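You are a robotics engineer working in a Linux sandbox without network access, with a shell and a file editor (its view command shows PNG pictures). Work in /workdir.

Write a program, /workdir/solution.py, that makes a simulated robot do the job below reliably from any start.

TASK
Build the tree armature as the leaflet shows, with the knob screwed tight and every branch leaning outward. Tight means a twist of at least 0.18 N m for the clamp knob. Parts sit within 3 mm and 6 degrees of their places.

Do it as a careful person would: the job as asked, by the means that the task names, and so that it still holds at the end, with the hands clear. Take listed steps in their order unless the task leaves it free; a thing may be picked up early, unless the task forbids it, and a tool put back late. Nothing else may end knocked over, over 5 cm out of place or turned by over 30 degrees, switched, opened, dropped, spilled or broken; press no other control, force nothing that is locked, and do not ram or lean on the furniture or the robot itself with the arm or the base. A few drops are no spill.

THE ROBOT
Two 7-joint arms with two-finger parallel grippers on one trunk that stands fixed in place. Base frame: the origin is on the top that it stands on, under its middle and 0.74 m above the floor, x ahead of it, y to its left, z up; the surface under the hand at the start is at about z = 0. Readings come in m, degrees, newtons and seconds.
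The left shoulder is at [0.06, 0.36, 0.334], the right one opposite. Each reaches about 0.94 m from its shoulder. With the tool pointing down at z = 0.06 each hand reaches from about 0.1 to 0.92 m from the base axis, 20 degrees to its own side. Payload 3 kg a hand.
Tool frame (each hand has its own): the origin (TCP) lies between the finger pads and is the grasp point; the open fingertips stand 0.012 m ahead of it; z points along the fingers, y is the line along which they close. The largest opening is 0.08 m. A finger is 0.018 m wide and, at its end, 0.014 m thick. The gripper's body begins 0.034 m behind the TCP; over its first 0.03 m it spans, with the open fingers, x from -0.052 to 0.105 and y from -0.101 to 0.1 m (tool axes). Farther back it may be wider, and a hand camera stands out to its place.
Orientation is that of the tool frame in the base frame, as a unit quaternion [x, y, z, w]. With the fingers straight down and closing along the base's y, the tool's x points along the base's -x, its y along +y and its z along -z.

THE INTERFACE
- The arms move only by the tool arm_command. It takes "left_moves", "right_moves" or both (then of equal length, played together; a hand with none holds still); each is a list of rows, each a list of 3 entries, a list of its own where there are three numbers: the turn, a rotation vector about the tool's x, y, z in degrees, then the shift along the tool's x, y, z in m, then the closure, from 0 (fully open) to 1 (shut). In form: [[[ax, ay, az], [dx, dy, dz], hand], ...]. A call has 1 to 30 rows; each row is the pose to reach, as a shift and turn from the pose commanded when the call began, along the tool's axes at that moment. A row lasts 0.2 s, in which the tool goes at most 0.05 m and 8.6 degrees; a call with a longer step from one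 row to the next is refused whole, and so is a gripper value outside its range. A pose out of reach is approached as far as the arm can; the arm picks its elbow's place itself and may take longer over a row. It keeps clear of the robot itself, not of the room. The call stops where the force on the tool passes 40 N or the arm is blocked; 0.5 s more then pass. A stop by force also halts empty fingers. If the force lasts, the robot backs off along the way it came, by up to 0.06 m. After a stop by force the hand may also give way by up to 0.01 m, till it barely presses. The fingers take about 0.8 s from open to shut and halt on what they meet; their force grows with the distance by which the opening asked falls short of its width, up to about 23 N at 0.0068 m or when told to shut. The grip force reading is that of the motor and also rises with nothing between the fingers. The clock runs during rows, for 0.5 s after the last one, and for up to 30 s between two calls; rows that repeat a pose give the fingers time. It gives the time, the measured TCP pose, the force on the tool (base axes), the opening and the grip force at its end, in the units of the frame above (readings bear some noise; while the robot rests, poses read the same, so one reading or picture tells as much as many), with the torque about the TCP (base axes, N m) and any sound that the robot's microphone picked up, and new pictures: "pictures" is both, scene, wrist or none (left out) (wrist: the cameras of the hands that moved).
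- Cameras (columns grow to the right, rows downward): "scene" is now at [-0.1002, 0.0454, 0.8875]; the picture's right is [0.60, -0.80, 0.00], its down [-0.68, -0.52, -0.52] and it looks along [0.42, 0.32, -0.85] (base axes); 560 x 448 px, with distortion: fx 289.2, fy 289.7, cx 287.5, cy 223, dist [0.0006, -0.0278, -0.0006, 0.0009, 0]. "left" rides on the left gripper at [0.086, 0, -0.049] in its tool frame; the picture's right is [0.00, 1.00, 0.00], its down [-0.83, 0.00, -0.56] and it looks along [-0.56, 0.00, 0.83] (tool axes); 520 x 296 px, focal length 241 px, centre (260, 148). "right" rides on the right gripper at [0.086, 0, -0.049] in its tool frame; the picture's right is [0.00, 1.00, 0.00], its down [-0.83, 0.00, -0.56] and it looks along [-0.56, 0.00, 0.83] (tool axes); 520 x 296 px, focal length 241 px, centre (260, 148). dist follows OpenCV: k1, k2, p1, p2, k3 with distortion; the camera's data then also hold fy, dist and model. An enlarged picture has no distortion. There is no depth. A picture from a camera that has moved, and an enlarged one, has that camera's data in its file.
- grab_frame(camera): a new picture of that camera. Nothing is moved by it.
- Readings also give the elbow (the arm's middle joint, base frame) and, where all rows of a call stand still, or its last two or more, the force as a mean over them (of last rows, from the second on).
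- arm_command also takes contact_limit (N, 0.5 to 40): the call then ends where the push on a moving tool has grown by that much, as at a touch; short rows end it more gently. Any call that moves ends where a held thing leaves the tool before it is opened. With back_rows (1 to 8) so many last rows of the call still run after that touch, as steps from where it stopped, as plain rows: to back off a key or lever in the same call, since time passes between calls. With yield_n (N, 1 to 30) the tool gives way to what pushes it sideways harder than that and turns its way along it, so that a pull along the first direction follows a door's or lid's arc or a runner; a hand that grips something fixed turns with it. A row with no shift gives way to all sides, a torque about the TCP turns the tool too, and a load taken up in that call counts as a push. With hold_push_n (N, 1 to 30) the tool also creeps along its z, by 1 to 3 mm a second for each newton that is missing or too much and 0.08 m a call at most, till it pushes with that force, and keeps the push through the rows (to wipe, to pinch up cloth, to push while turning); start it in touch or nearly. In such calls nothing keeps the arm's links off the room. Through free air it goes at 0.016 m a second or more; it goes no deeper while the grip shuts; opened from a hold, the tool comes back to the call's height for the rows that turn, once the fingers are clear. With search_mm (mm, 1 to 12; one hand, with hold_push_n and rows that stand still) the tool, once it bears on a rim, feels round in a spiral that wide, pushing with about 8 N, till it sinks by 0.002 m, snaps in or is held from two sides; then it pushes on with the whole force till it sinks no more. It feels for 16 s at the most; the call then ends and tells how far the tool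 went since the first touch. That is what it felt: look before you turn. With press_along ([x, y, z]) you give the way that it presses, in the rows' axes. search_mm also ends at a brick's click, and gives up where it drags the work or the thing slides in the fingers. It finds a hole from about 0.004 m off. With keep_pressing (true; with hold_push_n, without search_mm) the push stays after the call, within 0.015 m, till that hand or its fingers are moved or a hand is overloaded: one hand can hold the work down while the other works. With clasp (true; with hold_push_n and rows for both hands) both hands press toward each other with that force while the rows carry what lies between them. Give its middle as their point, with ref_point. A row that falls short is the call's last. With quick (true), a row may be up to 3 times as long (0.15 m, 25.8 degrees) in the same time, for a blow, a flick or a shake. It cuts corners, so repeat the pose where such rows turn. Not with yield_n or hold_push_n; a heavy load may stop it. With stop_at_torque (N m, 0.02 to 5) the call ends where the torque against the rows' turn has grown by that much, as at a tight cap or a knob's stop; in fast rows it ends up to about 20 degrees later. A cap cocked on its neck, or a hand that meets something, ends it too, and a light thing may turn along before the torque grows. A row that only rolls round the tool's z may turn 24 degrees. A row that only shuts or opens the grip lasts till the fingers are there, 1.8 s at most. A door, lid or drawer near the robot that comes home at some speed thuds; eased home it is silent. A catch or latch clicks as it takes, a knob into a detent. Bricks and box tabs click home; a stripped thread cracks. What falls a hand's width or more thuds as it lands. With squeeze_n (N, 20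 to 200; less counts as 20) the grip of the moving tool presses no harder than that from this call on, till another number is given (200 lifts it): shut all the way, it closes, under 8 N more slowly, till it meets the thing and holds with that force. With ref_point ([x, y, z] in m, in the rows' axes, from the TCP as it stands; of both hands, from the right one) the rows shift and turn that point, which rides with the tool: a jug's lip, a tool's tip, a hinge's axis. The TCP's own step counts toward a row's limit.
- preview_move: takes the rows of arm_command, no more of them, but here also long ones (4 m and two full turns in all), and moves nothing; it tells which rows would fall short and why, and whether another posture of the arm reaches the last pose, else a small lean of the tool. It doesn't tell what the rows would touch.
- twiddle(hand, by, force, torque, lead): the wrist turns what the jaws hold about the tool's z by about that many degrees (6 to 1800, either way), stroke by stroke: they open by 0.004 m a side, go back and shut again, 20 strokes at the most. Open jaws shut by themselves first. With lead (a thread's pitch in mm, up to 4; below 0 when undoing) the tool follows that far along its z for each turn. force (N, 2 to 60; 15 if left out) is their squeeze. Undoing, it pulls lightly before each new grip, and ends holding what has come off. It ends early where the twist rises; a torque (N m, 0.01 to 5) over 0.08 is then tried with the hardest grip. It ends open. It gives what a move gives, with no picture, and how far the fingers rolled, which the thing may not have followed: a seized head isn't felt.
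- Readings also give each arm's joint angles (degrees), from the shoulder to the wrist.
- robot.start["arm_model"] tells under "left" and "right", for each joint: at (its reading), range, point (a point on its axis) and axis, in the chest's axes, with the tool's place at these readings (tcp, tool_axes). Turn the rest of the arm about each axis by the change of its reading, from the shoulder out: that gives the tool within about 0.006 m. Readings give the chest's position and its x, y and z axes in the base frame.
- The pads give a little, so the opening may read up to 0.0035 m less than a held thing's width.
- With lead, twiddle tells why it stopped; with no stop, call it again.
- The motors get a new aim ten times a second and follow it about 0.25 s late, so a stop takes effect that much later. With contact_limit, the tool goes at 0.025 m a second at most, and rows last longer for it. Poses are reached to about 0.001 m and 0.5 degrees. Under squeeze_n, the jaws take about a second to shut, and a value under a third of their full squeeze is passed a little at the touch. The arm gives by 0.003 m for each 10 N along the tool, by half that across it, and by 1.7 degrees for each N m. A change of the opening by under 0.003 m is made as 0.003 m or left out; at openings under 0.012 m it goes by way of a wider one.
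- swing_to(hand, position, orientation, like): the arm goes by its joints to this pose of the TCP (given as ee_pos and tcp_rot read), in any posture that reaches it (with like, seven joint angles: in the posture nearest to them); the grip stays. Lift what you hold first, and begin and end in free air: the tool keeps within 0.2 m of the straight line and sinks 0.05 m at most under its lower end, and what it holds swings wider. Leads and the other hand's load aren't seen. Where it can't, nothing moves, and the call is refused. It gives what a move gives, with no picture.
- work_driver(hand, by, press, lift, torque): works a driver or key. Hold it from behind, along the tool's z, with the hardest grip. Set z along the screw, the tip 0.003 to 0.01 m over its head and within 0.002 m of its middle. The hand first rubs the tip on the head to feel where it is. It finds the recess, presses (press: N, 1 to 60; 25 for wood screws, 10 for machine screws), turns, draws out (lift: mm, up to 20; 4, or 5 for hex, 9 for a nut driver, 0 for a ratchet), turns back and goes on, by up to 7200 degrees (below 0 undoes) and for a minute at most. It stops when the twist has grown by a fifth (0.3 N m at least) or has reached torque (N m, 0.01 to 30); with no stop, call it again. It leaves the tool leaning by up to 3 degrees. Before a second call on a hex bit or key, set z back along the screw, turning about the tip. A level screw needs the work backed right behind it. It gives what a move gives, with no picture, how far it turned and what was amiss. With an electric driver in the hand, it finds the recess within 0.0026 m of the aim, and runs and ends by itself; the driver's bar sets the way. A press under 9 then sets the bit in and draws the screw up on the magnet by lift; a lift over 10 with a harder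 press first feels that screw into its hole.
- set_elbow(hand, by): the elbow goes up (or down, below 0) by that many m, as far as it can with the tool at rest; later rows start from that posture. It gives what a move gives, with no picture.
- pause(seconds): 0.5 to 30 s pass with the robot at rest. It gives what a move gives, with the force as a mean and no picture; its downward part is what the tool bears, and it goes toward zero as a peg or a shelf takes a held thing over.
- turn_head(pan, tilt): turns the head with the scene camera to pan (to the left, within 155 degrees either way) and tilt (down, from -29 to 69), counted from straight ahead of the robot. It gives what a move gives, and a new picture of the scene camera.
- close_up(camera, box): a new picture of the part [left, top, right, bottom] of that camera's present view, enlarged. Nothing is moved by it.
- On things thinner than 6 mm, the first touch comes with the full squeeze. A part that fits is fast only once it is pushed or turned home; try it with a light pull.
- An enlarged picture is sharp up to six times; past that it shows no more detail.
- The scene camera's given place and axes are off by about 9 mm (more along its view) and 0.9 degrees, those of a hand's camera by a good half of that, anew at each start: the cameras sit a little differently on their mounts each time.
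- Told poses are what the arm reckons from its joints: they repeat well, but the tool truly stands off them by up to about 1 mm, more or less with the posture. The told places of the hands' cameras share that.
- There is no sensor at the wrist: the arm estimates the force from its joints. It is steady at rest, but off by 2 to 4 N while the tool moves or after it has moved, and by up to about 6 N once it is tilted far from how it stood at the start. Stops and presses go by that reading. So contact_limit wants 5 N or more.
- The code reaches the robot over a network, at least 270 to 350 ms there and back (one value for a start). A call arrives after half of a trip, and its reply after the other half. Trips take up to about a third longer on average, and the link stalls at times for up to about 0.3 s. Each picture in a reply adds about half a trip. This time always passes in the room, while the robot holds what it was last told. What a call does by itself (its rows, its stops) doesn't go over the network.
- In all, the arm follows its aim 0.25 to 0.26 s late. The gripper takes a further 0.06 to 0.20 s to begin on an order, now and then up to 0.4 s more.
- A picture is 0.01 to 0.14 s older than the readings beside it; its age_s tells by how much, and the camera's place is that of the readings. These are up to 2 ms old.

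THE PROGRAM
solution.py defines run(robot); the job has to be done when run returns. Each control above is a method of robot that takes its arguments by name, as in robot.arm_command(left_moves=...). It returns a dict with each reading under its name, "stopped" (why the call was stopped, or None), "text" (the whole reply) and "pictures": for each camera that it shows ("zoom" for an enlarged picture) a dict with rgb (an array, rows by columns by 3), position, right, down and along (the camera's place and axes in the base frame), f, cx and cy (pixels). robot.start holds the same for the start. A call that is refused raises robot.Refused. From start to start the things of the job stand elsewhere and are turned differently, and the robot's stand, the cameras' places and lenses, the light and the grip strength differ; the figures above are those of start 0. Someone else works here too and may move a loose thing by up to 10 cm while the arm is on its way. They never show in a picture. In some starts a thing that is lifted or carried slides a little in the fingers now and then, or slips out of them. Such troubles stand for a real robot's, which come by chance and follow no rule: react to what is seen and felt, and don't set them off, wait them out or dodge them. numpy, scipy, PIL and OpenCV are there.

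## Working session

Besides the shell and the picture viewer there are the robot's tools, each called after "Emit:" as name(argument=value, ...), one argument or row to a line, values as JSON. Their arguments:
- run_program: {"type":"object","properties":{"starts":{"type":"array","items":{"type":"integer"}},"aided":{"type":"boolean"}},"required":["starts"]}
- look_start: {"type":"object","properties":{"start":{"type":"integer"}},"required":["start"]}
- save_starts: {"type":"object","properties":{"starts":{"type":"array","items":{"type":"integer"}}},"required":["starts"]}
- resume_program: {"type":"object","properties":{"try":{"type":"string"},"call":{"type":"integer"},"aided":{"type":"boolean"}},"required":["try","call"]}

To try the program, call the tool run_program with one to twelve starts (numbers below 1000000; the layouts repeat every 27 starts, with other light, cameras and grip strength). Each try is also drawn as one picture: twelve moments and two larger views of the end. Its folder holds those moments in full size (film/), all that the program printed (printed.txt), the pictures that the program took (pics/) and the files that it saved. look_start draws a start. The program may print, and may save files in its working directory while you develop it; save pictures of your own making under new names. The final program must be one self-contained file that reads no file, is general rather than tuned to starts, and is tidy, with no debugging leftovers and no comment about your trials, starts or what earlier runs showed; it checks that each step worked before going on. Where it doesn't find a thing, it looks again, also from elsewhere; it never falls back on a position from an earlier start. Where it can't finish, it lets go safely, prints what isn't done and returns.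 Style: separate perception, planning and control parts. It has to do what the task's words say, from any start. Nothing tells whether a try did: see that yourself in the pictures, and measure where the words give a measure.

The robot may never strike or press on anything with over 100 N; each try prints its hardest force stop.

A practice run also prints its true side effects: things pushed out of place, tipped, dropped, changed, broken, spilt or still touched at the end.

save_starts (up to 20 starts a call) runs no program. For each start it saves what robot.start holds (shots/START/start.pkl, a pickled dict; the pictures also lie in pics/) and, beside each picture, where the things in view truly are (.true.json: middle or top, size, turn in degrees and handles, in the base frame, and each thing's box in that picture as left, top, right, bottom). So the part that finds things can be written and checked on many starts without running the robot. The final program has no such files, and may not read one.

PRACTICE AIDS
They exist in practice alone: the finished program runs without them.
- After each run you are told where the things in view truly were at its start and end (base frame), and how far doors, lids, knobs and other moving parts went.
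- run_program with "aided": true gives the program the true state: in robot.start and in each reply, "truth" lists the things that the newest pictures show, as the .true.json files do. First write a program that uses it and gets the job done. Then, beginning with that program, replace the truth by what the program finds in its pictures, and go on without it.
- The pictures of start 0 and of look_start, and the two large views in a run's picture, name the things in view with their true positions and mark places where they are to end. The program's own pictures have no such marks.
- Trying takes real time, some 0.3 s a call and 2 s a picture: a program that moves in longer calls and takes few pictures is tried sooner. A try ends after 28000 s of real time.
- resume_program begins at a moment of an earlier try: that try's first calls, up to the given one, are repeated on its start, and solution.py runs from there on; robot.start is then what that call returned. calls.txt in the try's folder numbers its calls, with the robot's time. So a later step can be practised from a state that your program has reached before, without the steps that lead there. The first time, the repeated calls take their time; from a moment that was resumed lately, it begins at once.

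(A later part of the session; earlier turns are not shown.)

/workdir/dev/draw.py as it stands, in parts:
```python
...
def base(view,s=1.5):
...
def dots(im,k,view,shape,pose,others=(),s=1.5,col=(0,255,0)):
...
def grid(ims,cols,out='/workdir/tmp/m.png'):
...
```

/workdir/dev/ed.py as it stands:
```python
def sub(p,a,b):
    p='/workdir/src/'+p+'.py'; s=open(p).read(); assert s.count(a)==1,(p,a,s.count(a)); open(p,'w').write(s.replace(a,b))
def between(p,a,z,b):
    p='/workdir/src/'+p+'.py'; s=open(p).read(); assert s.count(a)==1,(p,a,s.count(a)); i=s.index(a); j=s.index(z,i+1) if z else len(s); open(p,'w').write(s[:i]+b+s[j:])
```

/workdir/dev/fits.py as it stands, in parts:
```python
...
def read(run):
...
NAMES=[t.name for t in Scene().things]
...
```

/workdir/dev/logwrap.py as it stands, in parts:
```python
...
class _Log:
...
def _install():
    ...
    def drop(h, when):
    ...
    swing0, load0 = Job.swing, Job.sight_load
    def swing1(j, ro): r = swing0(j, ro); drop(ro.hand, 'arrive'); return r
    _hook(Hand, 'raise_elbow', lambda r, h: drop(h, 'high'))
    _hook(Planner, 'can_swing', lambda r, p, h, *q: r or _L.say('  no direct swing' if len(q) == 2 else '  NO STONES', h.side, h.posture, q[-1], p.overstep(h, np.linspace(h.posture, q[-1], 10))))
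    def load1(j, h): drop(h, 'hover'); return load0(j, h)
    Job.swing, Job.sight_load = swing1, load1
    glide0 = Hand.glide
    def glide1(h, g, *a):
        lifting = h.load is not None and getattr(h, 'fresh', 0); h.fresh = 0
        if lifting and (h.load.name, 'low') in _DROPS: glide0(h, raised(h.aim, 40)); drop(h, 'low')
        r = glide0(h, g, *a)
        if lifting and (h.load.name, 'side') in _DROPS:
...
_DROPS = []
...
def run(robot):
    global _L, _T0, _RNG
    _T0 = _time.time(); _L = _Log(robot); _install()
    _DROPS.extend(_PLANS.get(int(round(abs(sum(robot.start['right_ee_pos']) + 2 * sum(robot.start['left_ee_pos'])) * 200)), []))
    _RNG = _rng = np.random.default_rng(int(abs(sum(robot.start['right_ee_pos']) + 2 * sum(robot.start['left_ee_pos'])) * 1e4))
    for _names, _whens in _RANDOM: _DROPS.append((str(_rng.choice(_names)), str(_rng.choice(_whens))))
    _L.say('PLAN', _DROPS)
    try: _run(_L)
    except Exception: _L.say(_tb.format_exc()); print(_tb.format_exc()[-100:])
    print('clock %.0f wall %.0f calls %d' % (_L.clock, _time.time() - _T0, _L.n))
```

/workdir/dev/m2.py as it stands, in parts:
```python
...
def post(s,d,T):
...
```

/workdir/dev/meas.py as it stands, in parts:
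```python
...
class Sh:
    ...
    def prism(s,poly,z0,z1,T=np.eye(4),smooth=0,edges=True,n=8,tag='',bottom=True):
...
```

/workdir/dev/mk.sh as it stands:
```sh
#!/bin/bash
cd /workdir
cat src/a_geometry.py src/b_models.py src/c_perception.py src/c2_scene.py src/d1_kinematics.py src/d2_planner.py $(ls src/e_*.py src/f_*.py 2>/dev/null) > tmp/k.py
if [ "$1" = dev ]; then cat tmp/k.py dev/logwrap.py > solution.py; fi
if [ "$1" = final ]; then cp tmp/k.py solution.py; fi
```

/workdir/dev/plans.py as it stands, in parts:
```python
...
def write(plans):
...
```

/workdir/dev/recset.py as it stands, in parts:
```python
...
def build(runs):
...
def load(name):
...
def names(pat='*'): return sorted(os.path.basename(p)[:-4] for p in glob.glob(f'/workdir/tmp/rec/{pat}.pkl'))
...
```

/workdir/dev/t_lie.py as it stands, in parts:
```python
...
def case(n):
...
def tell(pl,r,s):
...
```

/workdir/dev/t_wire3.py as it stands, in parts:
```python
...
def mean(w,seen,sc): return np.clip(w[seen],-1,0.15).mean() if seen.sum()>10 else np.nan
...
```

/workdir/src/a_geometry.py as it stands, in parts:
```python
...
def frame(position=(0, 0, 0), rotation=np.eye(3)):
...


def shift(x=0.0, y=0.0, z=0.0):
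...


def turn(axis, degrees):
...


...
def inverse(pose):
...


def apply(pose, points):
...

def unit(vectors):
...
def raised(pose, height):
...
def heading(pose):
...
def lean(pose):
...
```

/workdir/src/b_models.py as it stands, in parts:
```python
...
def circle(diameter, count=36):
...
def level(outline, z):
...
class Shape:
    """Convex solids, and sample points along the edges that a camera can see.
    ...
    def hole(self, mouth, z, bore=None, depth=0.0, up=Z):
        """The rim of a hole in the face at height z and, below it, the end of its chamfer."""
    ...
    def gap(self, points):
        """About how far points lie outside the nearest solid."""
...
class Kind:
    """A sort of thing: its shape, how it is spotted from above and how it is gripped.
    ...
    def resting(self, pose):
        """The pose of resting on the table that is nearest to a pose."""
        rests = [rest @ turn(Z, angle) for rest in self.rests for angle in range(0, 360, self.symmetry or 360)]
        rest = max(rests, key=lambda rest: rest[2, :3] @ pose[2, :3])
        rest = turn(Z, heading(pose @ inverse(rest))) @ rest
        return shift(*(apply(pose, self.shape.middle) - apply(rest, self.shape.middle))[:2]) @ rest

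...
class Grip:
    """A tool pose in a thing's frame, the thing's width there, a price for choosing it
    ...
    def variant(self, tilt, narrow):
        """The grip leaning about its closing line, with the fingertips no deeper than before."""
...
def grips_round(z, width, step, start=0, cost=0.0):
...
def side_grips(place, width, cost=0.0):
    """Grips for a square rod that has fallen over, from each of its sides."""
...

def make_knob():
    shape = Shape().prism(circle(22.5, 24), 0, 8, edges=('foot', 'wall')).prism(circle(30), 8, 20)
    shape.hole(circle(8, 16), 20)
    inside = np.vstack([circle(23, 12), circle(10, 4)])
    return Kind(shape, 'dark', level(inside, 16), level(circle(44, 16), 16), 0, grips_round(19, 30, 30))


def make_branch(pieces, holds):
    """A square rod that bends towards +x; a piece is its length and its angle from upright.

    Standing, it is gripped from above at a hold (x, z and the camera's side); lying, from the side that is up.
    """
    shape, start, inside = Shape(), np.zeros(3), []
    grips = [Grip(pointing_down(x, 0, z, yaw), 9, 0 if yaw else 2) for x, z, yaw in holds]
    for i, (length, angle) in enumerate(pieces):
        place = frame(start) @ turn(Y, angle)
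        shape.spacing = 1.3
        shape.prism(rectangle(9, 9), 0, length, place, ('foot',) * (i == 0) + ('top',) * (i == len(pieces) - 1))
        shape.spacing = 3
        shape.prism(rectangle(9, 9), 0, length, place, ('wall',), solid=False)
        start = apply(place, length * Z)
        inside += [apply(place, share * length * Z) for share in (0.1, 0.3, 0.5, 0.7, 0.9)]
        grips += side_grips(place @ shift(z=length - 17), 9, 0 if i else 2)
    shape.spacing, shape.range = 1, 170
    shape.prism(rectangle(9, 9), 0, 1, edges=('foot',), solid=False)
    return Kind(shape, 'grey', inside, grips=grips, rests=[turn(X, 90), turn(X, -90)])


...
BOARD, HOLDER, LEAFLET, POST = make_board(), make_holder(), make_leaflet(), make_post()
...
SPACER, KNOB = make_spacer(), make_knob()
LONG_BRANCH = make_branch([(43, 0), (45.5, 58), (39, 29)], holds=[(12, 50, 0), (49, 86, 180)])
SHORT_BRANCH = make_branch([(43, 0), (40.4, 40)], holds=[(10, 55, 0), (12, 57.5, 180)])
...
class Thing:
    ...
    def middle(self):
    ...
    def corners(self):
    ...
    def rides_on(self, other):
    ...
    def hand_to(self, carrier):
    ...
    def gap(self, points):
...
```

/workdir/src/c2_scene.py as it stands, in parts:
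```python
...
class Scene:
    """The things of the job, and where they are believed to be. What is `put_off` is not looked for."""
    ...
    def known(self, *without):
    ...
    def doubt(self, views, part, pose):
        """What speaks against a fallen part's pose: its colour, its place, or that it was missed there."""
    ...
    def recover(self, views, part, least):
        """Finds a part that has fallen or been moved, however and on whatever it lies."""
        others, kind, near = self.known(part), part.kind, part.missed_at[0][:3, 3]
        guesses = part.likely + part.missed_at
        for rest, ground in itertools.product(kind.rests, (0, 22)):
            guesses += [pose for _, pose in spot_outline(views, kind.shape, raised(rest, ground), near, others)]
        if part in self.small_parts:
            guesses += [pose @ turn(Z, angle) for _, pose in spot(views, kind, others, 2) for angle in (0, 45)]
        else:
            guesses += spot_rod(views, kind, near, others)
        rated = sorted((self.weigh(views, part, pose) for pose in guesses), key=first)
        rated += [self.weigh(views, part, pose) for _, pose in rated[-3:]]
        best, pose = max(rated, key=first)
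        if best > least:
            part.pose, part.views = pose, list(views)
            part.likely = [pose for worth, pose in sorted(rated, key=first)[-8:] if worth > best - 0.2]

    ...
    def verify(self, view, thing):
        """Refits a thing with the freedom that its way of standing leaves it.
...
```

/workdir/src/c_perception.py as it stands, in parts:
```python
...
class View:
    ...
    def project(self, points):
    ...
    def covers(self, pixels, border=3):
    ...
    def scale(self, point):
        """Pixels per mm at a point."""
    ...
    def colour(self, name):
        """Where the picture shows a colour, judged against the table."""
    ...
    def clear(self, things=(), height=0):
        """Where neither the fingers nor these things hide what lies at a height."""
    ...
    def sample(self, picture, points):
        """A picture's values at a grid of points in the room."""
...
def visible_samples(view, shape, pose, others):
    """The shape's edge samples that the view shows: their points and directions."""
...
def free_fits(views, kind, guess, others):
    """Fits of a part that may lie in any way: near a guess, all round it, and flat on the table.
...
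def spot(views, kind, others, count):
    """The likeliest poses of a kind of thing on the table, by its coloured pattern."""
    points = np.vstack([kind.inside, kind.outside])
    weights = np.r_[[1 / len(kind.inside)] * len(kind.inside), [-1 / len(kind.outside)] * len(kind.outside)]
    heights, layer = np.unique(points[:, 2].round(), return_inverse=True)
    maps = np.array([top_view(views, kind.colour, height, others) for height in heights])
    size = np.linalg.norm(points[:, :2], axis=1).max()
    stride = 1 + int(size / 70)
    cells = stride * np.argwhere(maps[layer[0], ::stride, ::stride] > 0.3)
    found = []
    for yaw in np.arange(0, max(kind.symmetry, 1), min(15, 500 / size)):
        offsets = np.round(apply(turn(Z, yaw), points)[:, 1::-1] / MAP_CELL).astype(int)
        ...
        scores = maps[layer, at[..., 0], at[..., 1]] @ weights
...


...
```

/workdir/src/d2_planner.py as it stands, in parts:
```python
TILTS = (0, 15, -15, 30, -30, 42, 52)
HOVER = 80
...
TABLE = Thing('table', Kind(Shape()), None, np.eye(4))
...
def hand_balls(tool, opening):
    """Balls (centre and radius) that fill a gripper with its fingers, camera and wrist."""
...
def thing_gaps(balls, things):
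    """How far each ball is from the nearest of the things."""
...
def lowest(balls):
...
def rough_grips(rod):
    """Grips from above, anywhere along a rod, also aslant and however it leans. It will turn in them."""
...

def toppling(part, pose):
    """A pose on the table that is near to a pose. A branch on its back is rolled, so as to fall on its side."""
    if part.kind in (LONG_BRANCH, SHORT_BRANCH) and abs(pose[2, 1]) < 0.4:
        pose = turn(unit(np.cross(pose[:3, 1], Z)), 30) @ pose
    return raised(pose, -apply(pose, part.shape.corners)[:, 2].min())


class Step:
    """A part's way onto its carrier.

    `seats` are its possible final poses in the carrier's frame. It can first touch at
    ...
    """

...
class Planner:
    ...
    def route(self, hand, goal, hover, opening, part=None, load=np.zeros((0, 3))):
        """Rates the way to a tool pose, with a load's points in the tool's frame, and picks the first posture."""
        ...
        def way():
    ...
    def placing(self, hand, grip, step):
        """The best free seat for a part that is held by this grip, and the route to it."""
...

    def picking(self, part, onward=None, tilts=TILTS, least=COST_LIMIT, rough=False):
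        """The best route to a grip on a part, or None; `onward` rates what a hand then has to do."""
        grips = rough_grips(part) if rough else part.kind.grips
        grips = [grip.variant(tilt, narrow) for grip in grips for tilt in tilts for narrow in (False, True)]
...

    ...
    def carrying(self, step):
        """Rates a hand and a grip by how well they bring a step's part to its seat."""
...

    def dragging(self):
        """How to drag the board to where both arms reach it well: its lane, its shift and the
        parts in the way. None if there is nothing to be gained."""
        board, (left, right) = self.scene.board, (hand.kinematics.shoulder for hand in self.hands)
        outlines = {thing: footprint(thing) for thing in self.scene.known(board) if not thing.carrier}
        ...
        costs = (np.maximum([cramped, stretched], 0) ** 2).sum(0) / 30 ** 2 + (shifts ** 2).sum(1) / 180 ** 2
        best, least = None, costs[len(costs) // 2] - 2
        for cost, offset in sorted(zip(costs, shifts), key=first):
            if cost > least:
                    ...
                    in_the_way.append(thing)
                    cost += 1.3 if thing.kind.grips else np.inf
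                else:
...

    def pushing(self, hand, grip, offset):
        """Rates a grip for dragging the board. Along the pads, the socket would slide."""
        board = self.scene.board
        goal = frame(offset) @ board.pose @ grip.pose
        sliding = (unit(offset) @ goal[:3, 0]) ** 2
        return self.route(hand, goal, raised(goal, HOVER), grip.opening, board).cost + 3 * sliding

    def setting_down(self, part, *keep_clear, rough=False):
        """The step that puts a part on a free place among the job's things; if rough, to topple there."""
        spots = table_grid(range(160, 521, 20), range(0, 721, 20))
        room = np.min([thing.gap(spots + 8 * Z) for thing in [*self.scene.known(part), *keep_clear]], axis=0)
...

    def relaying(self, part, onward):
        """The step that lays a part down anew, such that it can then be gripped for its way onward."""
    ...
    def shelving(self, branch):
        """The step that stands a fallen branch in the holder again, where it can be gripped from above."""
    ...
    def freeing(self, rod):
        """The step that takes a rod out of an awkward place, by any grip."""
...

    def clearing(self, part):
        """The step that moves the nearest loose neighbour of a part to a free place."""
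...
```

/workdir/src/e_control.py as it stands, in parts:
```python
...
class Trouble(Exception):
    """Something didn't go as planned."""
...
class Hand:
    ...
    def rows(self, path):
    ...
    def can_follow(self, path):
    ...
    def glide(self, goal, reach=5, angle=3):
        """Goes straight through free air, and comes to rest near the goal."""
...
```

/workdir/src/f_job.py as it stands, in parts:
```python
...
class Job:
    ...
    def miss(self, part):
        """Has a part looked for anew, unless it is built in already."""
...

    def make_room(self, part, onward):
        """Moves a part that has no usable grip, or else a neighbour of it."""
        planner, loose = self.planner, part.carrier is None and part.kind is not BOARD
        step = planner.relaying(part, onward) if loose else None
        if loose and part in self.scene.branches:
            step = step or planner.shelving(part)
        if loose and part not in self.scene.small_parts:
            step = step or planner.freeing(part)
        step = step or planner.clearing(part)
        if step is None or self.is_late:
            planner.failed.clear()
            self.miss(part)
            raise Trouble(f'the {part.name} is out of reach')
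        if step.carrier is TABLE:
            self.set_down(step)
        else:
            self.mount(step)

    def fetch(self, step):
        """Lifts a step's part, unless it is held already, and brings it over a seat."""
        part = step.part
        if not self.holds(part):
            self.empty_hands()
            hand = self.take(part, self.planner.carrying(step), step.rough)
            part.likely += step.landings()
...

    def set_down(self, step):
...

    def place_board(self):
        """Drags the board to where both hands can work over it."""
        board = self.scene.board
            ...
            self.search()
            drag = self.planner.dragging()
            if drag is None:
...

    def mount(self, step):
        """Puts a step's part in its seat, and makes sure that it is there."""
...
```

```bash
cd /workdir/dev; cat recset.py t_lie.py | cut -c1-260; python - <<'E'
from ed import *
sub('b_models',"range(0, 360, self.symmetry or 360)]","range(0, 360, self.symmetry)]")
between('b_models',"def make_knob():","def make_branch",'''def make_knob():
    shape = Shape().prism(circle(22.5, 24), 0, 8, edges=('foot', 'wall')).prism(circle(30), 8, 20)
    shape.hole(circle(8, 16), 20).hole(circle(8, 16), 0, up=-Z)
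    inside = np.vstack([circle(23, 12), circle(10, 4)])
    grips = grips_round(19, 30, 30) + [Grip(shift(z=4) @ turn(Z, yaw), 30) for yaw in range(0, 360, 60)]
    for roll in range(0, 90, 15):
        grips += side_grips(shift(z=14) @ turn(Z, roll), 30)
    rests = [np.eye(4), turn(Y, 90), turn(Y, 180)]
    return Kind(shape, 'dark', level(inside, 16), level(circle(44, 16), 16), 15, grips, rests)


''')
sub('c_perception',"np.arange(0, max(kind.symmetry, 1), min","np.arange(0, kind.symmetry, min")
sub('c2_scene',"""            guesses += [pose @ turn(Z, angle) for _, pose in spot(views, kind, others, 2) for angle in (0, 45)]
""","""            guesses += [pose @ turn(Z, angle) @ rest
                        for _, pose in spot(views, kind, others, 2) for angle in (0, 45) for rest in kind.rests]
""")
between('d2_planner',"def toppling(part, pose):","class Step:",'''def toppling(part, pose):
    """A pose on the table that is near to a pose, but from which a branch or an upturned knob falls on its side."""
    if part.kind in (LONG_BRANCH, SHORT_BRANCH) and abs(pose[2, 1]) < 0.4:
        pose = turn(unit(np.cross(pose[:3, 1], Z)), 30) @ pose
    elif part.kind is KNOB and lean(pose) > 135:
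        pose = pose @ turn(Y, 80)
    return raised(pose, -apply(pose, part.shape.corners)[:, 2].min())


''')
sub('d2_planner',"grips = rough_grips(part) if rough else part.kind.grips","grips = rough_grips(part) if rough and part.kind is not KNOB else part.kind.grips")
sub('d2_planner',"    def clearing(self, part):",'''    def tipping(self, knob):
        """The step that lays an upturned knob on its side. The hand can't turn it right over in one go."""
        step = self.setting_down(knob, rough=True)
        step.seats = [seat @ turn(Z, roll) for seat in step.seats for roll in range(0, 360, 60)]
        return step if self.picking(knob, self.carrying(step)) or self.relaying(knob, self.carrying(step)) else None

    def clearing(self, part):''')
sub('f_job',"""        if loose and part not in self.scene.small_parts:
""","""        if loose and part is self.scene.knob and lean(part.pose) > 135:
            step = step or planner.tipping(part)
        if loose and part not in self.scene.small_parts:
""")
E
./mk.sh
```

```text
from fits import *
import pickle
def build(runs):
    for run in runs:
        name=os.path.basename(run); C,F=read(name); groups={}
        for f in F:
            if f['n']==-1: groups[f['views'][0][0],f['thing']]=f
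        for (n0,ti),f in groups.items():
            nm=NAMES[ti]; pics={v[0]:C[v[0]][2]['pictures']['zoom'] for v in f['views']}
            close=[g for g in F if g['n']>f['recover'] and g['thing']==ti and not g['held']][:1]
            if close and close[0]['n']<f['recover']+16: g=close[0]; f['close']=(g['n'],g['mount'],g['white'],g['tool'],g['opening']); pics[g['n']]=C[g['n']][2]['pictures']['zoom']
            T=[t for v in f['views'] for t in C[v[0]][2].get('truth') or [] if all(w in t['name'] for w in nm.split())]
            T=list({str(t):t for t in T}.values())
            pickle.dump((f,pics,T),open(f'/workdir/tmp/rec/{name}_{n0}.pkl','wb'))
def load(name):
    f,pics,T=pickle.load(open(f'/workdir/tmp/rec/{name}.pkl','rb'))
    mk=lambda v:view_of({v[0]:(0,0,{'pictures':{'zoom':pics[v[0]]}})},dict(n=v[0],mount=v[1],white=v[2],tool=v[3],opening=v[4]))
    sc=Scene()
    for t,p in zip(sc.things,f['poses']): t.carrier=None; t.local=p
    part=sc.things[f['thing']]; part.likely,part.missed_at=f['likely'],f['missed']
    key=lambda x:1000*np.array(x.get('centre',x.get('middle')))
    same=[t for t in sc.known() if t.kind is part.kind]
    T=[t for t in T if all(np.linalg.norm(key(t)-o.middle)>12 for o in same)]
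    return sc,part,[mk(v) for v in f['views']],'close' in f and mk(f['close']),(key(T[-1]) if T else np.zeros(3)),T[-1] if T else {}
def names(pat='*'): return sorted(os.path.basename(p)[:-4] for p in glob.glob(f'/workdir/tmp/rec/{pat}.pkl'))
if __name__=='__main__':
    os.makedirs('/workdir/tmp/rec',exist_ok=True); build(sorted(glob.glob('/workdir/runs/'+sys.argv[1]+'_*')))
    for n in names(sys.argv[1]+'*'):
        sc,part,V,close,c,T=load(n); print(n,part.name,len(V),bool(close),c,T.get('tilt'),T.get('foot_top_z'),'from',part.missed_at[0][:3,3].round())
from recset import *
import k,time,pickle
class Lk:
    def __init__(s,st): s.reading=st
def case(n):
    sc,part,V,close,c,T=load(n); run=n.rsplit('_',1)[0]
    st=pickle.load(open(f'/workdir/runs/{run}/log.pkl','rb'))[2]
    st['pictures']=pickle.load(open('/workdir/shots/3/start.pkl','rb'))['pictures']
    hands=[Hand(Lk(st),h) for h in ('left','right')]
    res=pickle.load(open(f'/workdir/tmp/rec/{n}.pkl','rb'))[0]['result']
    if res is None: sc.recover(V[:5],part,0.4)
    else: part.pose=res; part.likely=[res]
    if part.pose is None: return None
    part.pose=part.kind.settled(part.pose) if part.kind.settled(part.pose) is not None else part.pose
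    for b in sc.branches:
        if b is not part and b.pose is not None:
            hub=sc.lower_hub if b in sc.long_branches else sc.upper_hub
            if b.pose[2,3]>80: b.hand_to(hub)
            elif lean(b.pose)<8: b.hand_to(sc.holder)
    pl=Planner(sc,hands); pl.fence_in()
    for s in [*trunk_steps(sc),*branch_steps(sc.long_branches,sc.lower_hub,43),*branch_steps(sc.short_branches,sc.upper_hub,26)]:
        if s.part is part: return sc,part,pl,s,c
def tell(pl,r,s):
    if not r: return None
    seat,ro=pl.placing(r.hand,r.grip,s)
    return '%s tilt %.0f z %.0f cost %.1f+%.1f+%.1f to %.0f (tilt %.0f)'%(r.hand.side[0],180-lean(r.goal),r.grip.pose[2,3],r.grip.cost,r.cost,ro.cost,heading(s.pose(seat,0)),180-lean(ro.goal))
if __name__=='__main__':
  for n in sys.argv[1:]:
    x=case(n)
    if x is None: print(n,'not found'); continue
    sc,part,pl,s,c=x; t0=time.time(); r=pl.picking(part,pl.carrying(s)); out='direct %s'%tell(pl,r,s)
    if r is None:
        x=pl.relaying(part,pl.carrying(s)); out='relay %s'%(x and x.seats[0][:2,3])
        if not x and part in sc.branches: x=pl.shelving(part); out='shelve %s'%(x and tell(pl,pl.picking(part,pl.carrying(x)),x))
        if not x: x=pl.freeing(part); out='free %s'%(x and tell(pl,pl.picking(part,pl.carrying(x),rough=True),x))
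        if not x: x=pl.clearing(part); out='clear %s'%(x and x.part.name)
    print(n[9:],part.name[:5],part.middle.round(),'err %.0f'%np.linalg.norm(part.middle-c),'up %.1f'%part.pose[2,1],out,'%.0fs'%(time.time()-t0),flush=True)
```

```bash
cd /workdir/dev; python - <<'E'
from recset import *
build([r for r in ['/workdir/runs/025_start162','/workdir/runs/025_start164','/workdir/runs/025_start166'] if os.path.exists(r+'/log.pkl')])
for n in names():
    f=pickle.load(open(f'/workdir/tmp/rec/{n}.pkl','rb'))[0]
    if NAMES[f['thing']] in('knob','spacer'): print(n,NAMES[f['thing']],len(f['views']))
E
```

```text
018_start1_204 spacer 2
018_start36_288 spacer 2
018_start38_248 spacer 2
018_start3_225 spacer 2
018_start4_310 knob 4
019_start1_260 spacer 3
019_start1_282 spacer 3
019_start2_231 spacer 3
019_start38_277 knob 3
019_start6_230 spacer 3
020_start58_237 spacer 3
020_start60_275 knob 3
022_start86_254 spacer 3
025_start162_328 knob 20
025_start164_271 knob 3
025_start164_286 knob 3
025_start164_301 knob 4
025_start164_321 knob 4
025_start164_341 knob 4
025_start164_361 knob 4
025_start166_307 knob 3
```

```bash
cd /workdir/dev; cat > t_knob.py <<'E'
from recset import *
for n in sys.argv[1:]:
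    sc,part,V,close,c,T=load(n); got=[]; ff=Scene.weigh
    def ff1(*a): m=ff(*a); got.append(m); return m
    Scene.weigh=ff1; t0=time.time(); sc.recover(V[:3],part,-9); Scene.weigh=ff
    best={}
    for w,p in got:
        m=apply(p,part.shape.middle); key=(int(round(lean(p)/90)),np.linalg.norm(m-part.middle)<15); best[key]=max(best.get(key,0),round(w,2))
    out='%s mid %s lean %.0f truth %s tilt %s %s'%(n,part.middle,lean(part.pose),c,T.get('tilt'),{('%d%s'%(90*a,'' if b else 'far')):float(v) for (a,b),v in sorted(best.items())})
    if close: ok=sc.verify(close,part); out+=' close %s %s lean %.0f'%(ok,part.middle,lean(part.pose))
    print(out,'%.0fs'%(time.time()-t0),flush=True)
E
python t_knob.py 018_start4_310 019_start38_277 020_start60_275 025_start162_328 025_start164_271 025_start166_307 & python t_knob.py 019_start1_260 019_start1_282 019_start2_231 019_start6_230 020_start58_237 022_start86_254; wait
```

```text
018_start4_310 mid [199.  297.    8.3] lean 2 truth [199. 298.  10.] tilt 0 {'0far': 0.0, '0': 0.96, '90far': 0.38, '90': 0.68, '180far': 0.01, '180': 0.71} close True [199.6 297.7   9.8] lean 0 20s
019_start1_260 mid [240.  425.4  15. ] lean 0 truth [240. 425.  15.] tilt 0 {'0far': 0.48, '0': 0.79, '90far': 0.32, '90': 0.7} close False [240.1 425.5  15. ] lean 0 20s
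019_start1_282 mid [193.6 484.9  15. ] lean 0 truth [194. 485.  15.] tilt 0 {'0far': 0.53, '0': 0.84, '90far': 0.36, '90': 0.75} close True [193.5 484.8  14.9] lean 0 19s
019_start38_277 mid [373.3 143.5 183.8] lean 4 truth [373. 144. 184.] tilt 0 {'0far': 0.58, '0': 0.89, '90far': 0.29, '180far': 0.28} close True [372.8 143.5 184.1] lean 1 21s
019_start2_231 mid [357.6 470.3  12.8] lean 97 truth [360. 470.  15.] tilt 0 {'0far': 0.37, '0': 0.69, '90far': 0.25, '90': 0.69} close True [360.  469.3  14.2] lean 0 19s
020_start60_275 mid [317.4 628.5   8.6] lean 1 truth [317. 628.  10.] tilt 0 {'0far': 0.06, '0': 0.96, '90far': 0.3, '180far': 0.13, '180': 0.8} close True [317.4 628.2  10.1] lean 0 22s
019_start6_230 mid [388.8 155.4 175.8] lean 18 truth [389. 155. 176.] tilt 18 {'0far': 0.5, '0': 0.72, '90far': 0.38, '180far': 0.19} close True [389.6 155.1 175.1] lean 18 18s
025_start162_328 mid [301.9 384.6   9.2] lean 179 truth [0. 0. 0.] tilt None {'0far': 0.1, '0': 0.15, '90far': 0.36, '90': 0.35, '180far': 0.25, '180': 0.52} close True [302.  386.   10.7] lean 180 21s
020_start58_237 mid [439.2 328.4  14.6] lean 1 truth [440. 328.  15.] tilt 0 {'0far': 0.45, '0': 0.76, '90far': 0.26, '90': 0.72} close True [438.6 329.2  14.1] lean 0 18s
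025_start164_271 mid [513.3 188.7  15.6] lean 90 truth [514. 189.  15.] tilt 90 {'0far': 0.37, '0': 0.63, '90far': 0.26, '90': 0.87, '180far': 0.17, '180': 0.64} 14s
022_start86_254 mid [130.5 497.5  15. ] lean 1 truth [131. 497.  15.] tilt 0 {'0far': 0.43, '0': 0.83, '90far': 0.23, '90': 0.64} close True [131.  498.2  15.1] lean 0 17s
025_start166_307 mid [377.2 408.7   9. ] lean 1 truth [376. 407.  10.] tilt 0 {'0far': 0.05, '0': 0.86, '90far': 0.41, '180far': 0.0, '180': 0.63} close True [376.8 407.1  10.3] lean 0 19s
```

```bash
cd /workdir/dev; cp ../tmp/k.py ../tmp/k_new.py; (cd ../tmp/src_025; cat a_geometry.py b_models.py c_perception.py c2_scene.py d1_kinematics.py d2_planner.py e_control.py f_job.py > ../k.py); python t_knob.py 019_start1_260 019_start2_231 & python t_knob.py 020_start58_237 020_start60_275; wait; ./mk.sh
```

```text
020_start58_237 mid [439.2 328.4  14.6] lean 1 truth [440. 328.  15.] tilt 0 {'0far': 0.45, '0': 0.76, '90far': 0.19, '90': 0.72} close True [438.6 329.2  14.1] lean 0 16s
019_start1_260 mid [240.  425.4  15. ] lean 0 truth [240. 425.  15.] tilt 0 {'0far': 0.48, '0': 0.79, '90far': 0.32, '90': 0.7} close False [240.1 425.5  15. ] lean 0 18s
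020_start60_275 mid [317.4 628.5   8.6] lean 1 truth [317. 628.  10.] tilt 0 {'0far': 0.11, '0': 0.96, '90far': 0.0} close True [317.4 628.2  10.1] lean 0 14s
019_start2_231 mid [360.  470.4  16.3] lean 2 truth [360. 470.  15.] tilt 0 {'0far': 0.37, '0': 0.7, '90far': 0.25, '90': 0.69} close True [360.  469.3  14.2] lean 0 17s
```

```bash
cd /workdir/dev; python - <<'E'
from recset import *
sc,part,V,close,c,T=load('025_start162_328')
pose=shift(302,386,20)@turn(Y,180); ims=[]; c=apply(pose,part.shape.middle)
vs=sorted(V,key=lambda v:-v.scale(c)*v.covers(v.project(c[None]))[0]*(len(visible_samples(v,part.shape,pose,sc.known(part))[0])>20))[:3]+[close]
for v in vs:
    for d in (0,1):
        s=6/v.scale(c); im=draw.base(v,s)
        if d: draw.dots(im,k,v,part.shape,pose,sc.known(part),s)
        u=(v.project(c)*s).astype(int); ims.append(cv2.getRectSubPix(im,(320,300),(int(u[0]),int(u[1]))))
draw.grid(ims,4)
for n in (3,4,6,9,20):
    ms=free_fits(V[:n],part.kind,pose,sc.known(part)); print(n,[(round(m.support,2),m.count,round(sc.doubt(V[:n],part,m.pose),2)) for m in ms])
print(len(part.shape.samples),[round(float(v.sample(v.colour('dark'),apply(pose,part.kind.inside)[None]).mean()),2) for v in V])
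E
```

```text
3 [(np.float32(0.59), 129, np.float64(0.02)), (np.float32(0.64), 152, np.float64(0.47))]
4 [(np.float32(0.59), 227, np.float64(0.02)), (np.float32(0.54), 228, np.float64(0.02)), (np.float32(0.55), 225, np.float64(0.02))]
6 [(np.float32(0.55), 253, np.float64(0.02)), (np.float32(0.56), 250, np.float64(0.02)), (np.float32(0.57), 250, np.float64(0.02))]
9 [(np.float32(0.58), 387, np.float64(0.02)), (np.float32(0.59), 385, np.float64(0.02)), (np.float32(0.57), 384, np.float64(0.02))]
20 [(np.float32(0.72), 403, np.float64(0.02)), (np.float32(0.71), 403, np.float64(0.02)), (np.float32(0.73), 402, np.float64(0.02))]
320 [1.0, 1.0, 0.0, 1.0, 0.35, 0.0, 0.9, 0.0, 1.0, 1.0, 0.0, 1.0, 1.0, 1.0, 1.0, 0.0, 1.0, 1.0, 0.0, 0.0]
```

View /workdir/tmp/m.png

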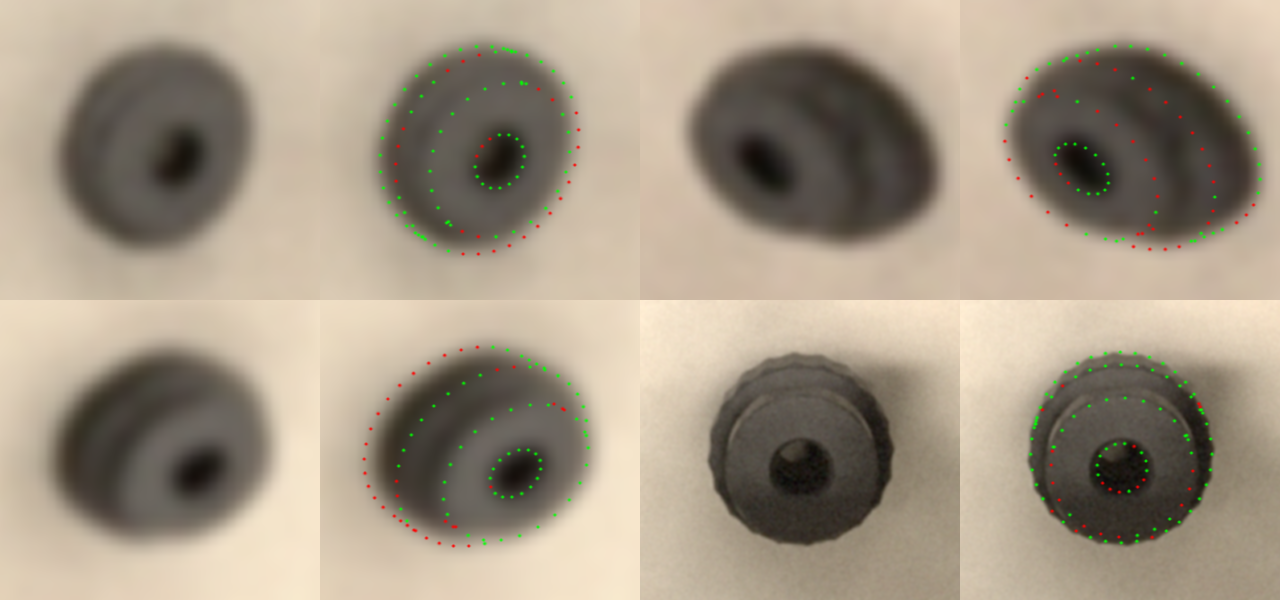

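```bash
cd /workdir/dev; python - <<'E'
from ed import *
sub('b_models',".hole(circle(8, 16), 0, up=-Z)",".hole(circle(10.4, 20), 0, up=-Z)")
E
./mk.sh; cat > t_tip.py <<'E'
from t_lie import *
def go(n,pose):
    sc,part,pl,s,c=case(n); part.pose=pose
    for i in range(4):
        t0=time.time(); r=pl.picking(part,pl.carrying(s))
        if r: print(n,' direct',tell(pl,r,s),'%.0fs'%(time.time()-t0),flush=True); break
        t1=time.time(); x=pl.relaying(part,pl.carrying(s)); t2=time.time(); what='relay'
        if not x and lean(part.pose)>135: x=pl.tipping(part); what='tip'
        if not x: print(n,' FAIL'); break
        r=pl.picking(part,pl.carrying(x),rough=x.rough)
        if not r: x=pl.relaying(part,pl.carrying(x)); r=pl.picking(part,pl.carrying(x)); what+='-relay'
        seat,_=pl.placing(r.hand,r.grip,x); print(n,what,tell(pl,r,x),seat[:3,3],'lean %.0f'%lean(seat),'%.0f %.0f %.0fs'%(t1-t0,t2-t1,time.time()-t2),flush=True)
        part.pose=part.kind.resting(seat)
if sys.argv[1]=='a': go('025_start164_271',shift(514,189,15)@turn(Z,-176)@turn(Y,90)@shift(z=-10)); go('025_start164_271',shift(514,189,20)@turn(Y,180))
else: go('025_start162_328',shift(302,386,20)@turn(Y,180))
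E
timeout 560 python t_tip.py a & timeout 560 python t_tip.py b; wait
```

```text
025_start164_271  FAIL
025_start164_271  FAIL
025_start162_328 tip l tilt 52 z 2 cost 5.6+2.3+0.2 to 90 (tilt 28) [260.  649.8  18.2] lean 100 2 151 17s
025_start162_328  direct l tilt 15 z 14 cost 4.0+5.2+0.3 to 148 (tilt 75) 1s
```

```bash
cd /workdir/dev; cat > tmp1.py <<'E'
from t_lie import *
sc,part,pl,s,c=case('025_start164_271'); part.pose=shift(514,189,15)@turn(Z,-176)@turn(Y,90)@shift(z=-10); rows=[]
for g0 in part.kind.grips:
    for tilt in TILTS:
        g=g0.variant(tilt,True); goal=part.pose@g.pose
        if lean(goal)<115: continue
        hover=frame(HOVER*unit(Z-goal[2,1]*goal[:3,1]))@goal; balls=hand_balls(goal,g.opening); rise=np.r_[hover[:3,3]-goal[:3,3],0]
        sw=np.vstack([balls+x*rise for x in np.linspace(0,1,11)])
        gaps=[(round(float(thing_gaps(sw,[t]).min()),1),t.name,int(thing_gaps(sw,[t]).argmin()%len(balls))) for t in sc.known()]
        rows.append((min(min(gaps)[0],lowest(balls)),tilt,goal,hover,g,sorted(gaps)[:2],lowest(balls)))
rows.sort(key=lambda r:-r[0])
for m,tilt,goal,hover,g,gaps,low in rows[:8]:
    print('  tilt',tilt,goal[:3,3],'yaw %.0f'%heading(goal),gaps,'low %.1f'%low,[round(pl.route(h,goal,hover,g.opening,part).cost,1) for h in pl.hands])
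im=np.full((450,450,3),255,np.uint8); o=part.middle[:2]
P=lambda p:((np.array(p)[...,:2]-o)*(1,-1)*1.3+225).astype(np.int32)
for t in sc.known():
    for so in t.shape.solids: cv2.polylines(im,[cv2.convexHull(P(apply(t.pose,so)))],True,(0,0,255) if t is part else (0,0,0))
cv2.imwrite('/workdir/tmp/m.png',im)
E
python tmp1.py
```

```text
  tilt 30 [509.9 189.7  16.6] yaw 20 [(-17.8, 'two-way hub', 91), (-17.2, 'four-way hub', 91)] low -10.4 [inf, inf]
  tilt 30 [509.9 190.7  18.4] yaw 20 [(-17.8, 'two-way hub', 91), (-17.2, 'four-way hub', 91)] low -8.6 [inf, inf]
  tilt 30 [510.1 186.8  18.4] yaw -12 [(-18.1, 'two-way hub', 91), (-17.7, 'four-way hub', 91)] low -8.6 [inf, inf]
  tilt 30 [510.1 187.8  16.6] yaw -12 [(-18.2, 'board', 84), (-18.1, 'two-way hub', 91)] low -10.4 [inf, inf]
  tilt 15 [510.  189.5  17.8] yaw 8 [(-23.7, 'leaflet', 86), (-18.7, 'four-way hub', 91)] low -2.3 [inf, inf]
  tilt 15 [510.  188.7  17.9] yaw 4 [(-24.3, 'leaflet', 86), (-18.3, 'four-way hub', 91)] low 4.9 [inf, inf]
  tilt 15 [510.  189.   15.9] yaw 8 [(-24.6, 'leaflet', 86), (-19.2, 'four-way hub', 91)] low -4.2 [inf, inf]
  tilt 15 [510.  188.7  15.9] yaw 4 [(-25.2, 'leaflet', 86), (-20.3, 'four-way hub', 91)] low 2.9 [inf, inf]
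```

View /workdir/tmp/m.png

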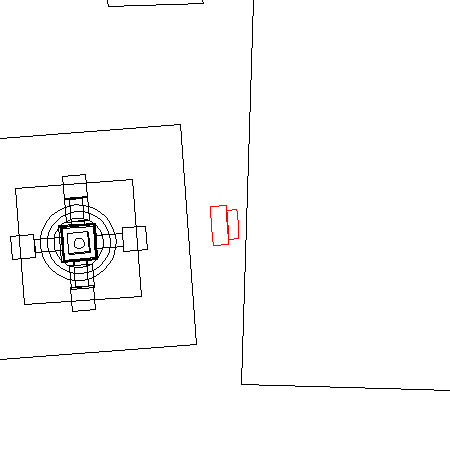

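```bash
cd /workdir/dev; python - <<'E'
from ed import *
sub('d2_planner',"""        grips = rough_grips(part) if rough and part.kind is not KNOB else part.kind.grips
        grips = [grip.variant(tilt, narrow) for grip in grips for tilt in tilts for narrow in (False, True)]
""","""        grips = [grip.variant(tilt, narrow) for grip in self.grips(part, rough) for tilt in tilts for narrow in (0, 1)]
""")
sub('d2_planner',"    def picking(self, part,",'''    def grips(self, part, rough):
        """The ways to grip a part. The board can also be held by the trunk, the lower the better."""
        if part.kind is BOARD:
            trunk = [thing for thing in self.scene.known(*self.scene.branches) if thing.rides_on(part)]
            return [Grip(inverse(part.pose) @ thing.pose @ grip.pose, grip.width, grip.cost + thing.pose[2, 3] / 50)
                    for thing in trunk for grip in thing.kind.grips]
        return rough_grips(part) if rough and part.kind is not KNOB else part.kind.grips

    def picking(self, part,''')
sub('d2_planner','''    def dragging(self):
        """How to drag the board to where both arms reach it well: its lane, its shift and the
        parts in the way. None if there is nothing to be gained."""
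''','''    def dragging(self, trapped=None):
        """How to drag the board to where both arms reach it well, and away from a part that is trapped
        beside it: its lane, its shift and the parts in the way. None if there is nothing to be gained."""
''')
sub('d2_planner',"""        best, least = None, costs[len(costs) // 2] - 2
""","""        if trapped:
            costs += (np.maximum(110 - board.gap(trapped.middle - shifts), 0) / 12) ** 2
        best, least = None, costs[len(costs) // 2] - 2
""")
sub('d2_planner',"cost += 1.3 if thing.kind.grips else np.inf","cost += 1.3 if thing.kind.grips and not trapped else np.inf")
between('d2_planner',"    def pushing(self","    def setting_down",'''    def pushing(self, hand, grip, offset):
        """Rates a grip for dragging the board. Along the pads, it would slide."""
        board = self.scene.board
        start, board.pose = board.pose, frame(offset) @ board.pose
        goal = board.pose @ grip.pose
        route = self.route(hand, goal, raised(goal, HOVER), grip.opening, board)
        board.pose = start
        return route.cost + 3 * (unit(offset) @ goal[:3, 0]) ** 2

''')
between('f_job',"    def make_room(self","    def fetch",'''    def make_room(self, part, onward):
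        """Moves a part that has no usable grip, or else a neighbour of it or, after a second look, the board."""
        planner, loose = self.planner, part.carrier is None and part.kind is not BOARD
        step = planner.relaying(part, onward) if loose else None
        if loose and part in self.scene.branches:
            step = step or planner.shelving(part)
        if loose and part is self.scene.knob and lean(part.pose) > 135:
            step = step or planner.tipping(part)
        if loose and part not in self.scene.small_parts:
            step = step or planner.freeing(part)
        step = step or planner.clearing(part)
        trapped = loose and len(part.missed_at) > 1 and part.corners[:, 2].min() < 12
        if self.is_late or not (step or (trapped and planner.dragging(part))):
            planner.failed.clear()
            self.miss(part)
            raise Trouble(f'the {part.name} is out of reach')
        if step is None:
            self.place_board(part)
        elif step.carrier is TABLE:
            self.set_down(step)
        else:
            self.mount(step)

''')
sub('f_job','''    def place_board(self):
        """Drags the board to where both hands can work over it."""''','''    def place_board(self, trapped=None):
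        """Drags the board to where both hands can work over it, and reach a part that is trapped beside it."""''')
sub('f_job',"drag = self.planner.dragging()","drag = self.planner.dragging(trapped)")
E
./mk.sh; cat > t_drag.py <<'E'
from t_lie import *
def go(n,pose=None):
    sc,part,pl,s,c=case(n)
    if pose is not None: part.pose=pose
    sc.post.hand_to(sc.board) if sc.post is not part else 0
    for t in sc.small_parts:
        if t is not part and t.pose[2,3]>40: t.hand_to(sc.post)
    for i in range(4):
        t0=time.time(); r=pl.picking(part,pl.carrying(s))
        if r: print(n,' direct',tell(pl,r,s),'%.0fs'%(time.time()-t0),flush=True); break
        x=pl.relaying(part,pl.carrying(s)); what='relay'
        if not x and part in sc.branches: x=pl.shelving(part); what='shelve'
        if not x and part not in sc.small_parts: x=pl.freeing(part); what='free'
        if x: print(n,what,'%.0fs'%(time.time()-t0)); break
        d=pl.dragging(part)
        if not d: print(n,'FAIL'); break
        r=pl.picking(sc.board,functools.partial(pl.pushing,offset=d[1]))
        print(n,'drag',sc.board.pose[:2,3],d[1],r and (r.hand.side,r.goal[:3,3],r.grip.width,180-lean(r.goal),heading(r.goal),r.cost),'%.0fs'%(time.time()-t0),flush=True)
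        sc.board.pose=frame(d[1])@sc.board.pose; print('  again',pl.dragging(part))
if __name__=='__main__': go('025_start164_271',shift(514,189,15)@turn(Z,-176)@turn(Y,90)@shift(z=-10))
E
timeout 500 python t_drag.py; grep -h "feel err" ../runs/023_*/trace.txt | awk '$0 ~ /w 2[2-6]\./' | grep " 4[345]\.[0-9]\] F" | head -12 | cut -c1-150
```

```text
025_start164_271 drag [401.3 175.7] [ -70. -110.    0.] ('left', array([402.1, 175. , 164.6]), 26, np.float64(0.830198343698072), np.float64(94.17100953523521), 0.05498988300454994) 2s
  again None
025_start164_271  direct l tilt 30 z 14 cost 5.4+7.7+0.2 to 154 (tilt 60) 1s
74 152s   feel err [-0.6 -0.4  0.2  0.2 -0.1  0.1] at [405.9 176.3  43.7] F [-0.2  0.2 -2.1] w 26.0 
90 174s   feel err [-0.2  0.2 -0.1  0.2 -0.  -0.1] at [405.4 161.   43.8] F [ 0.6  0.9 -1.7] w 25.9 
74 155s   feel err [-0.1  0.3  0.2 -0.1 -0.  -0.2] at [373.6 124.8  44.4] F [ 0.6  0.4 -0.4] w 25.9 
95 205s   feel err [-0.6  0.4  0.7  0.  -0.1 -0. ] at [405.2 273.4  45.7] F [-2.  -1.1 -0.2] w 26.0 
72 143s   feel err [-0.2  0.5  0.3 -0.   0.1 -0.2] at [402.9 192.9  44.2] F [-0.5  1.2 -3.5] w 25.9 
57 105s   feel err [ 0.2  0.2  0.1  0.1  0.  -0. ] at [405.7 244.9  44.2] F [ 1.1  0.2 -2.6] w 25.8 
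57 108s   feel err [ 0.3  0.6  0.1 -0.1  0.2 -0.2] at [421.6 253.6  43.1] F [ 3.3 -1.3 -4.5] w 25.9 
74 152s   feel err [ 0.1 -0.4  0.7 -0.2 -0.1 -0. ] at [388.  138.7  44.3] F [ 0.9 -1.5 -0.4] w 25.7 
74 150s   feel err [-0.2  0.1 -0.1 -0.  -0.1  0.1] at [373.7 145.3  43.4] F [-1.1  2.1 -2.1] w 25.8 
```

```bash
cd /workdir/dev; python - <<'E'
s=open('logwrap.py').read()
s=s.replace("""    def swing1(j, ro): r = swing0(j, ro); drop(ro.hand, 'arrive'); return r
""","""    def swing1(j, ro):
        r = swing0(j, ro); h = ro.hand; drop(h, 'arrive')
        if h.load and (h.load.name, 'gap') in _DROPS and np.linalg.norm((h.pose - j.scene.board.pose)[:2, 3]) < 130:
            if (h.load.name, 'skip') in _DROPS: _DROPS.remove((h.load.name, 'skip')); return r
            L = j.scene.leaflet.pose; u = np.clip(apply(inverse(L), j.scene.board.middle)[0], -150, 150)
            at = apply(L, (u + _RNG.uniform(-30, 30), -96.5 + 5, 0)); goal = frame((at - h.load.middle) * (1, 1, 0)) @ h.aim
            if h.can_follow([goal]): h.glide(goal)
            drop(h, 'gap')
        return r
""")
import re
s=re.sub(r"_RANDOM = .*\n","_RANDOM = [1]\n",s)
s=s.replace("""    for _names, _whens in _RANDOM: _DROPS.append((str(_rng.choice(_names)), str(_rng.choice(_whens))))
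""","""    if _RANDOM:
        _b = str(_rng.choice(['long branch', 'long branch', 'short branch']))
        _DROPS.extend([(_b, 'gap')] + [(_b, 'skip')] * int(_rng.integers(4 if 'long' in _b else 2)))
        _DROPS.extend([('knob', 'high')] * 3 if _rng.random() < 0.6 else [(str(_rng.choice(['knob', 'spacer', 'small ring', 'two-way hub'])), 'gap')])
""")
open('logwrap.py','w').write(s)
E
./mk.sh dev; timeout 550 python t_mock.py 27 28 29 31 | cut -c1-330
```

```text
0 [371.9 128.8]  fou:l15/0.1>0.1 boa:l30/0.0 pos:l15/0.1>0.1 lar:r15/1.0>0.2 med:r30/1.0>0.3 sma:r15/1.8>0.2 fou:l0/0.3>0.1 spa:l42/0.3>0.4 two:r0/1.6>0.0 kno:l15/0.1>0.0 kno:l0/0.0 lon:l18b/2.3>0.1 lon:l3b/2.8>1.8 lon:l18b/2.1>0.1 lon:l3b/0.0>1.4 sho:l3b/2.0>1.2 sho:l18b/0.6>0.1 41s swivel 21
1 [410.8 255. ]  boa:r0/0.4 pos:l0/0.0>0.1 lar:l30/0.4>0.6 med:r30/0.6>0.7 sma:r0/0.1>0.1 fou:r0/0.0>0.1 spa:l42/0.4>0.2 two:l0/0.1>0.0 kno:l52/5.8>0.0 kno:r0/0.0 lon:l3b/3.3>0.0 lon:l18b/2.0>0.2 lon:l3b/2.8>0.0 lon:l12b/0.6>1.1 sho:l3b/2.0>0.3 sho:l18b/0.0>0.1 37s swivel 21
2 [414.3 186.9]  fou:r0/0.1>0.2 boa:r0/0.5 pos:l0/0.1>0.0 lar:r30/1.5>0.3 med:l0/0.2>0.1 sma:r15/0.1>0.2 fou:l0/0.2>0.2 spa:l30/1.0>0.3 two:r0/0.0>0.0 kno:l52/0.4>0.0 kno:l0/0.0 lon:l3b/3.4>0.0 lon:l3b/2.9>1.0 lon:l18b/2.0>0.3 lon:l3b/0.1>1.5 sho:l3b/3.4>0.9 sho:l18b/0.1>0.1 36s swivel 29
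4 [373.4 125. ]  fou:l15/0.3>0.2 boa:r0/0.0 pos:l15/0.0>0.1 lar:r30/0.2>0.1 med:r15/0.9>0.2 sma:r15/4.2>0.2 fou:l15/0.2>0.3 spa:l15/0.3>0.3 two:r0/0.2>0.0 kno:l52/0.6>0.0 kno:l0/0.0 lon:l18b/2.1>0.1 lon:l12b/1.1>2.9 lon:l18b/2.0>0.1 lon:l3b/0.0>0.7 sho:l3b/2.0>2.5 sho:l3b/0.2>1.4 40s swivel 20
```

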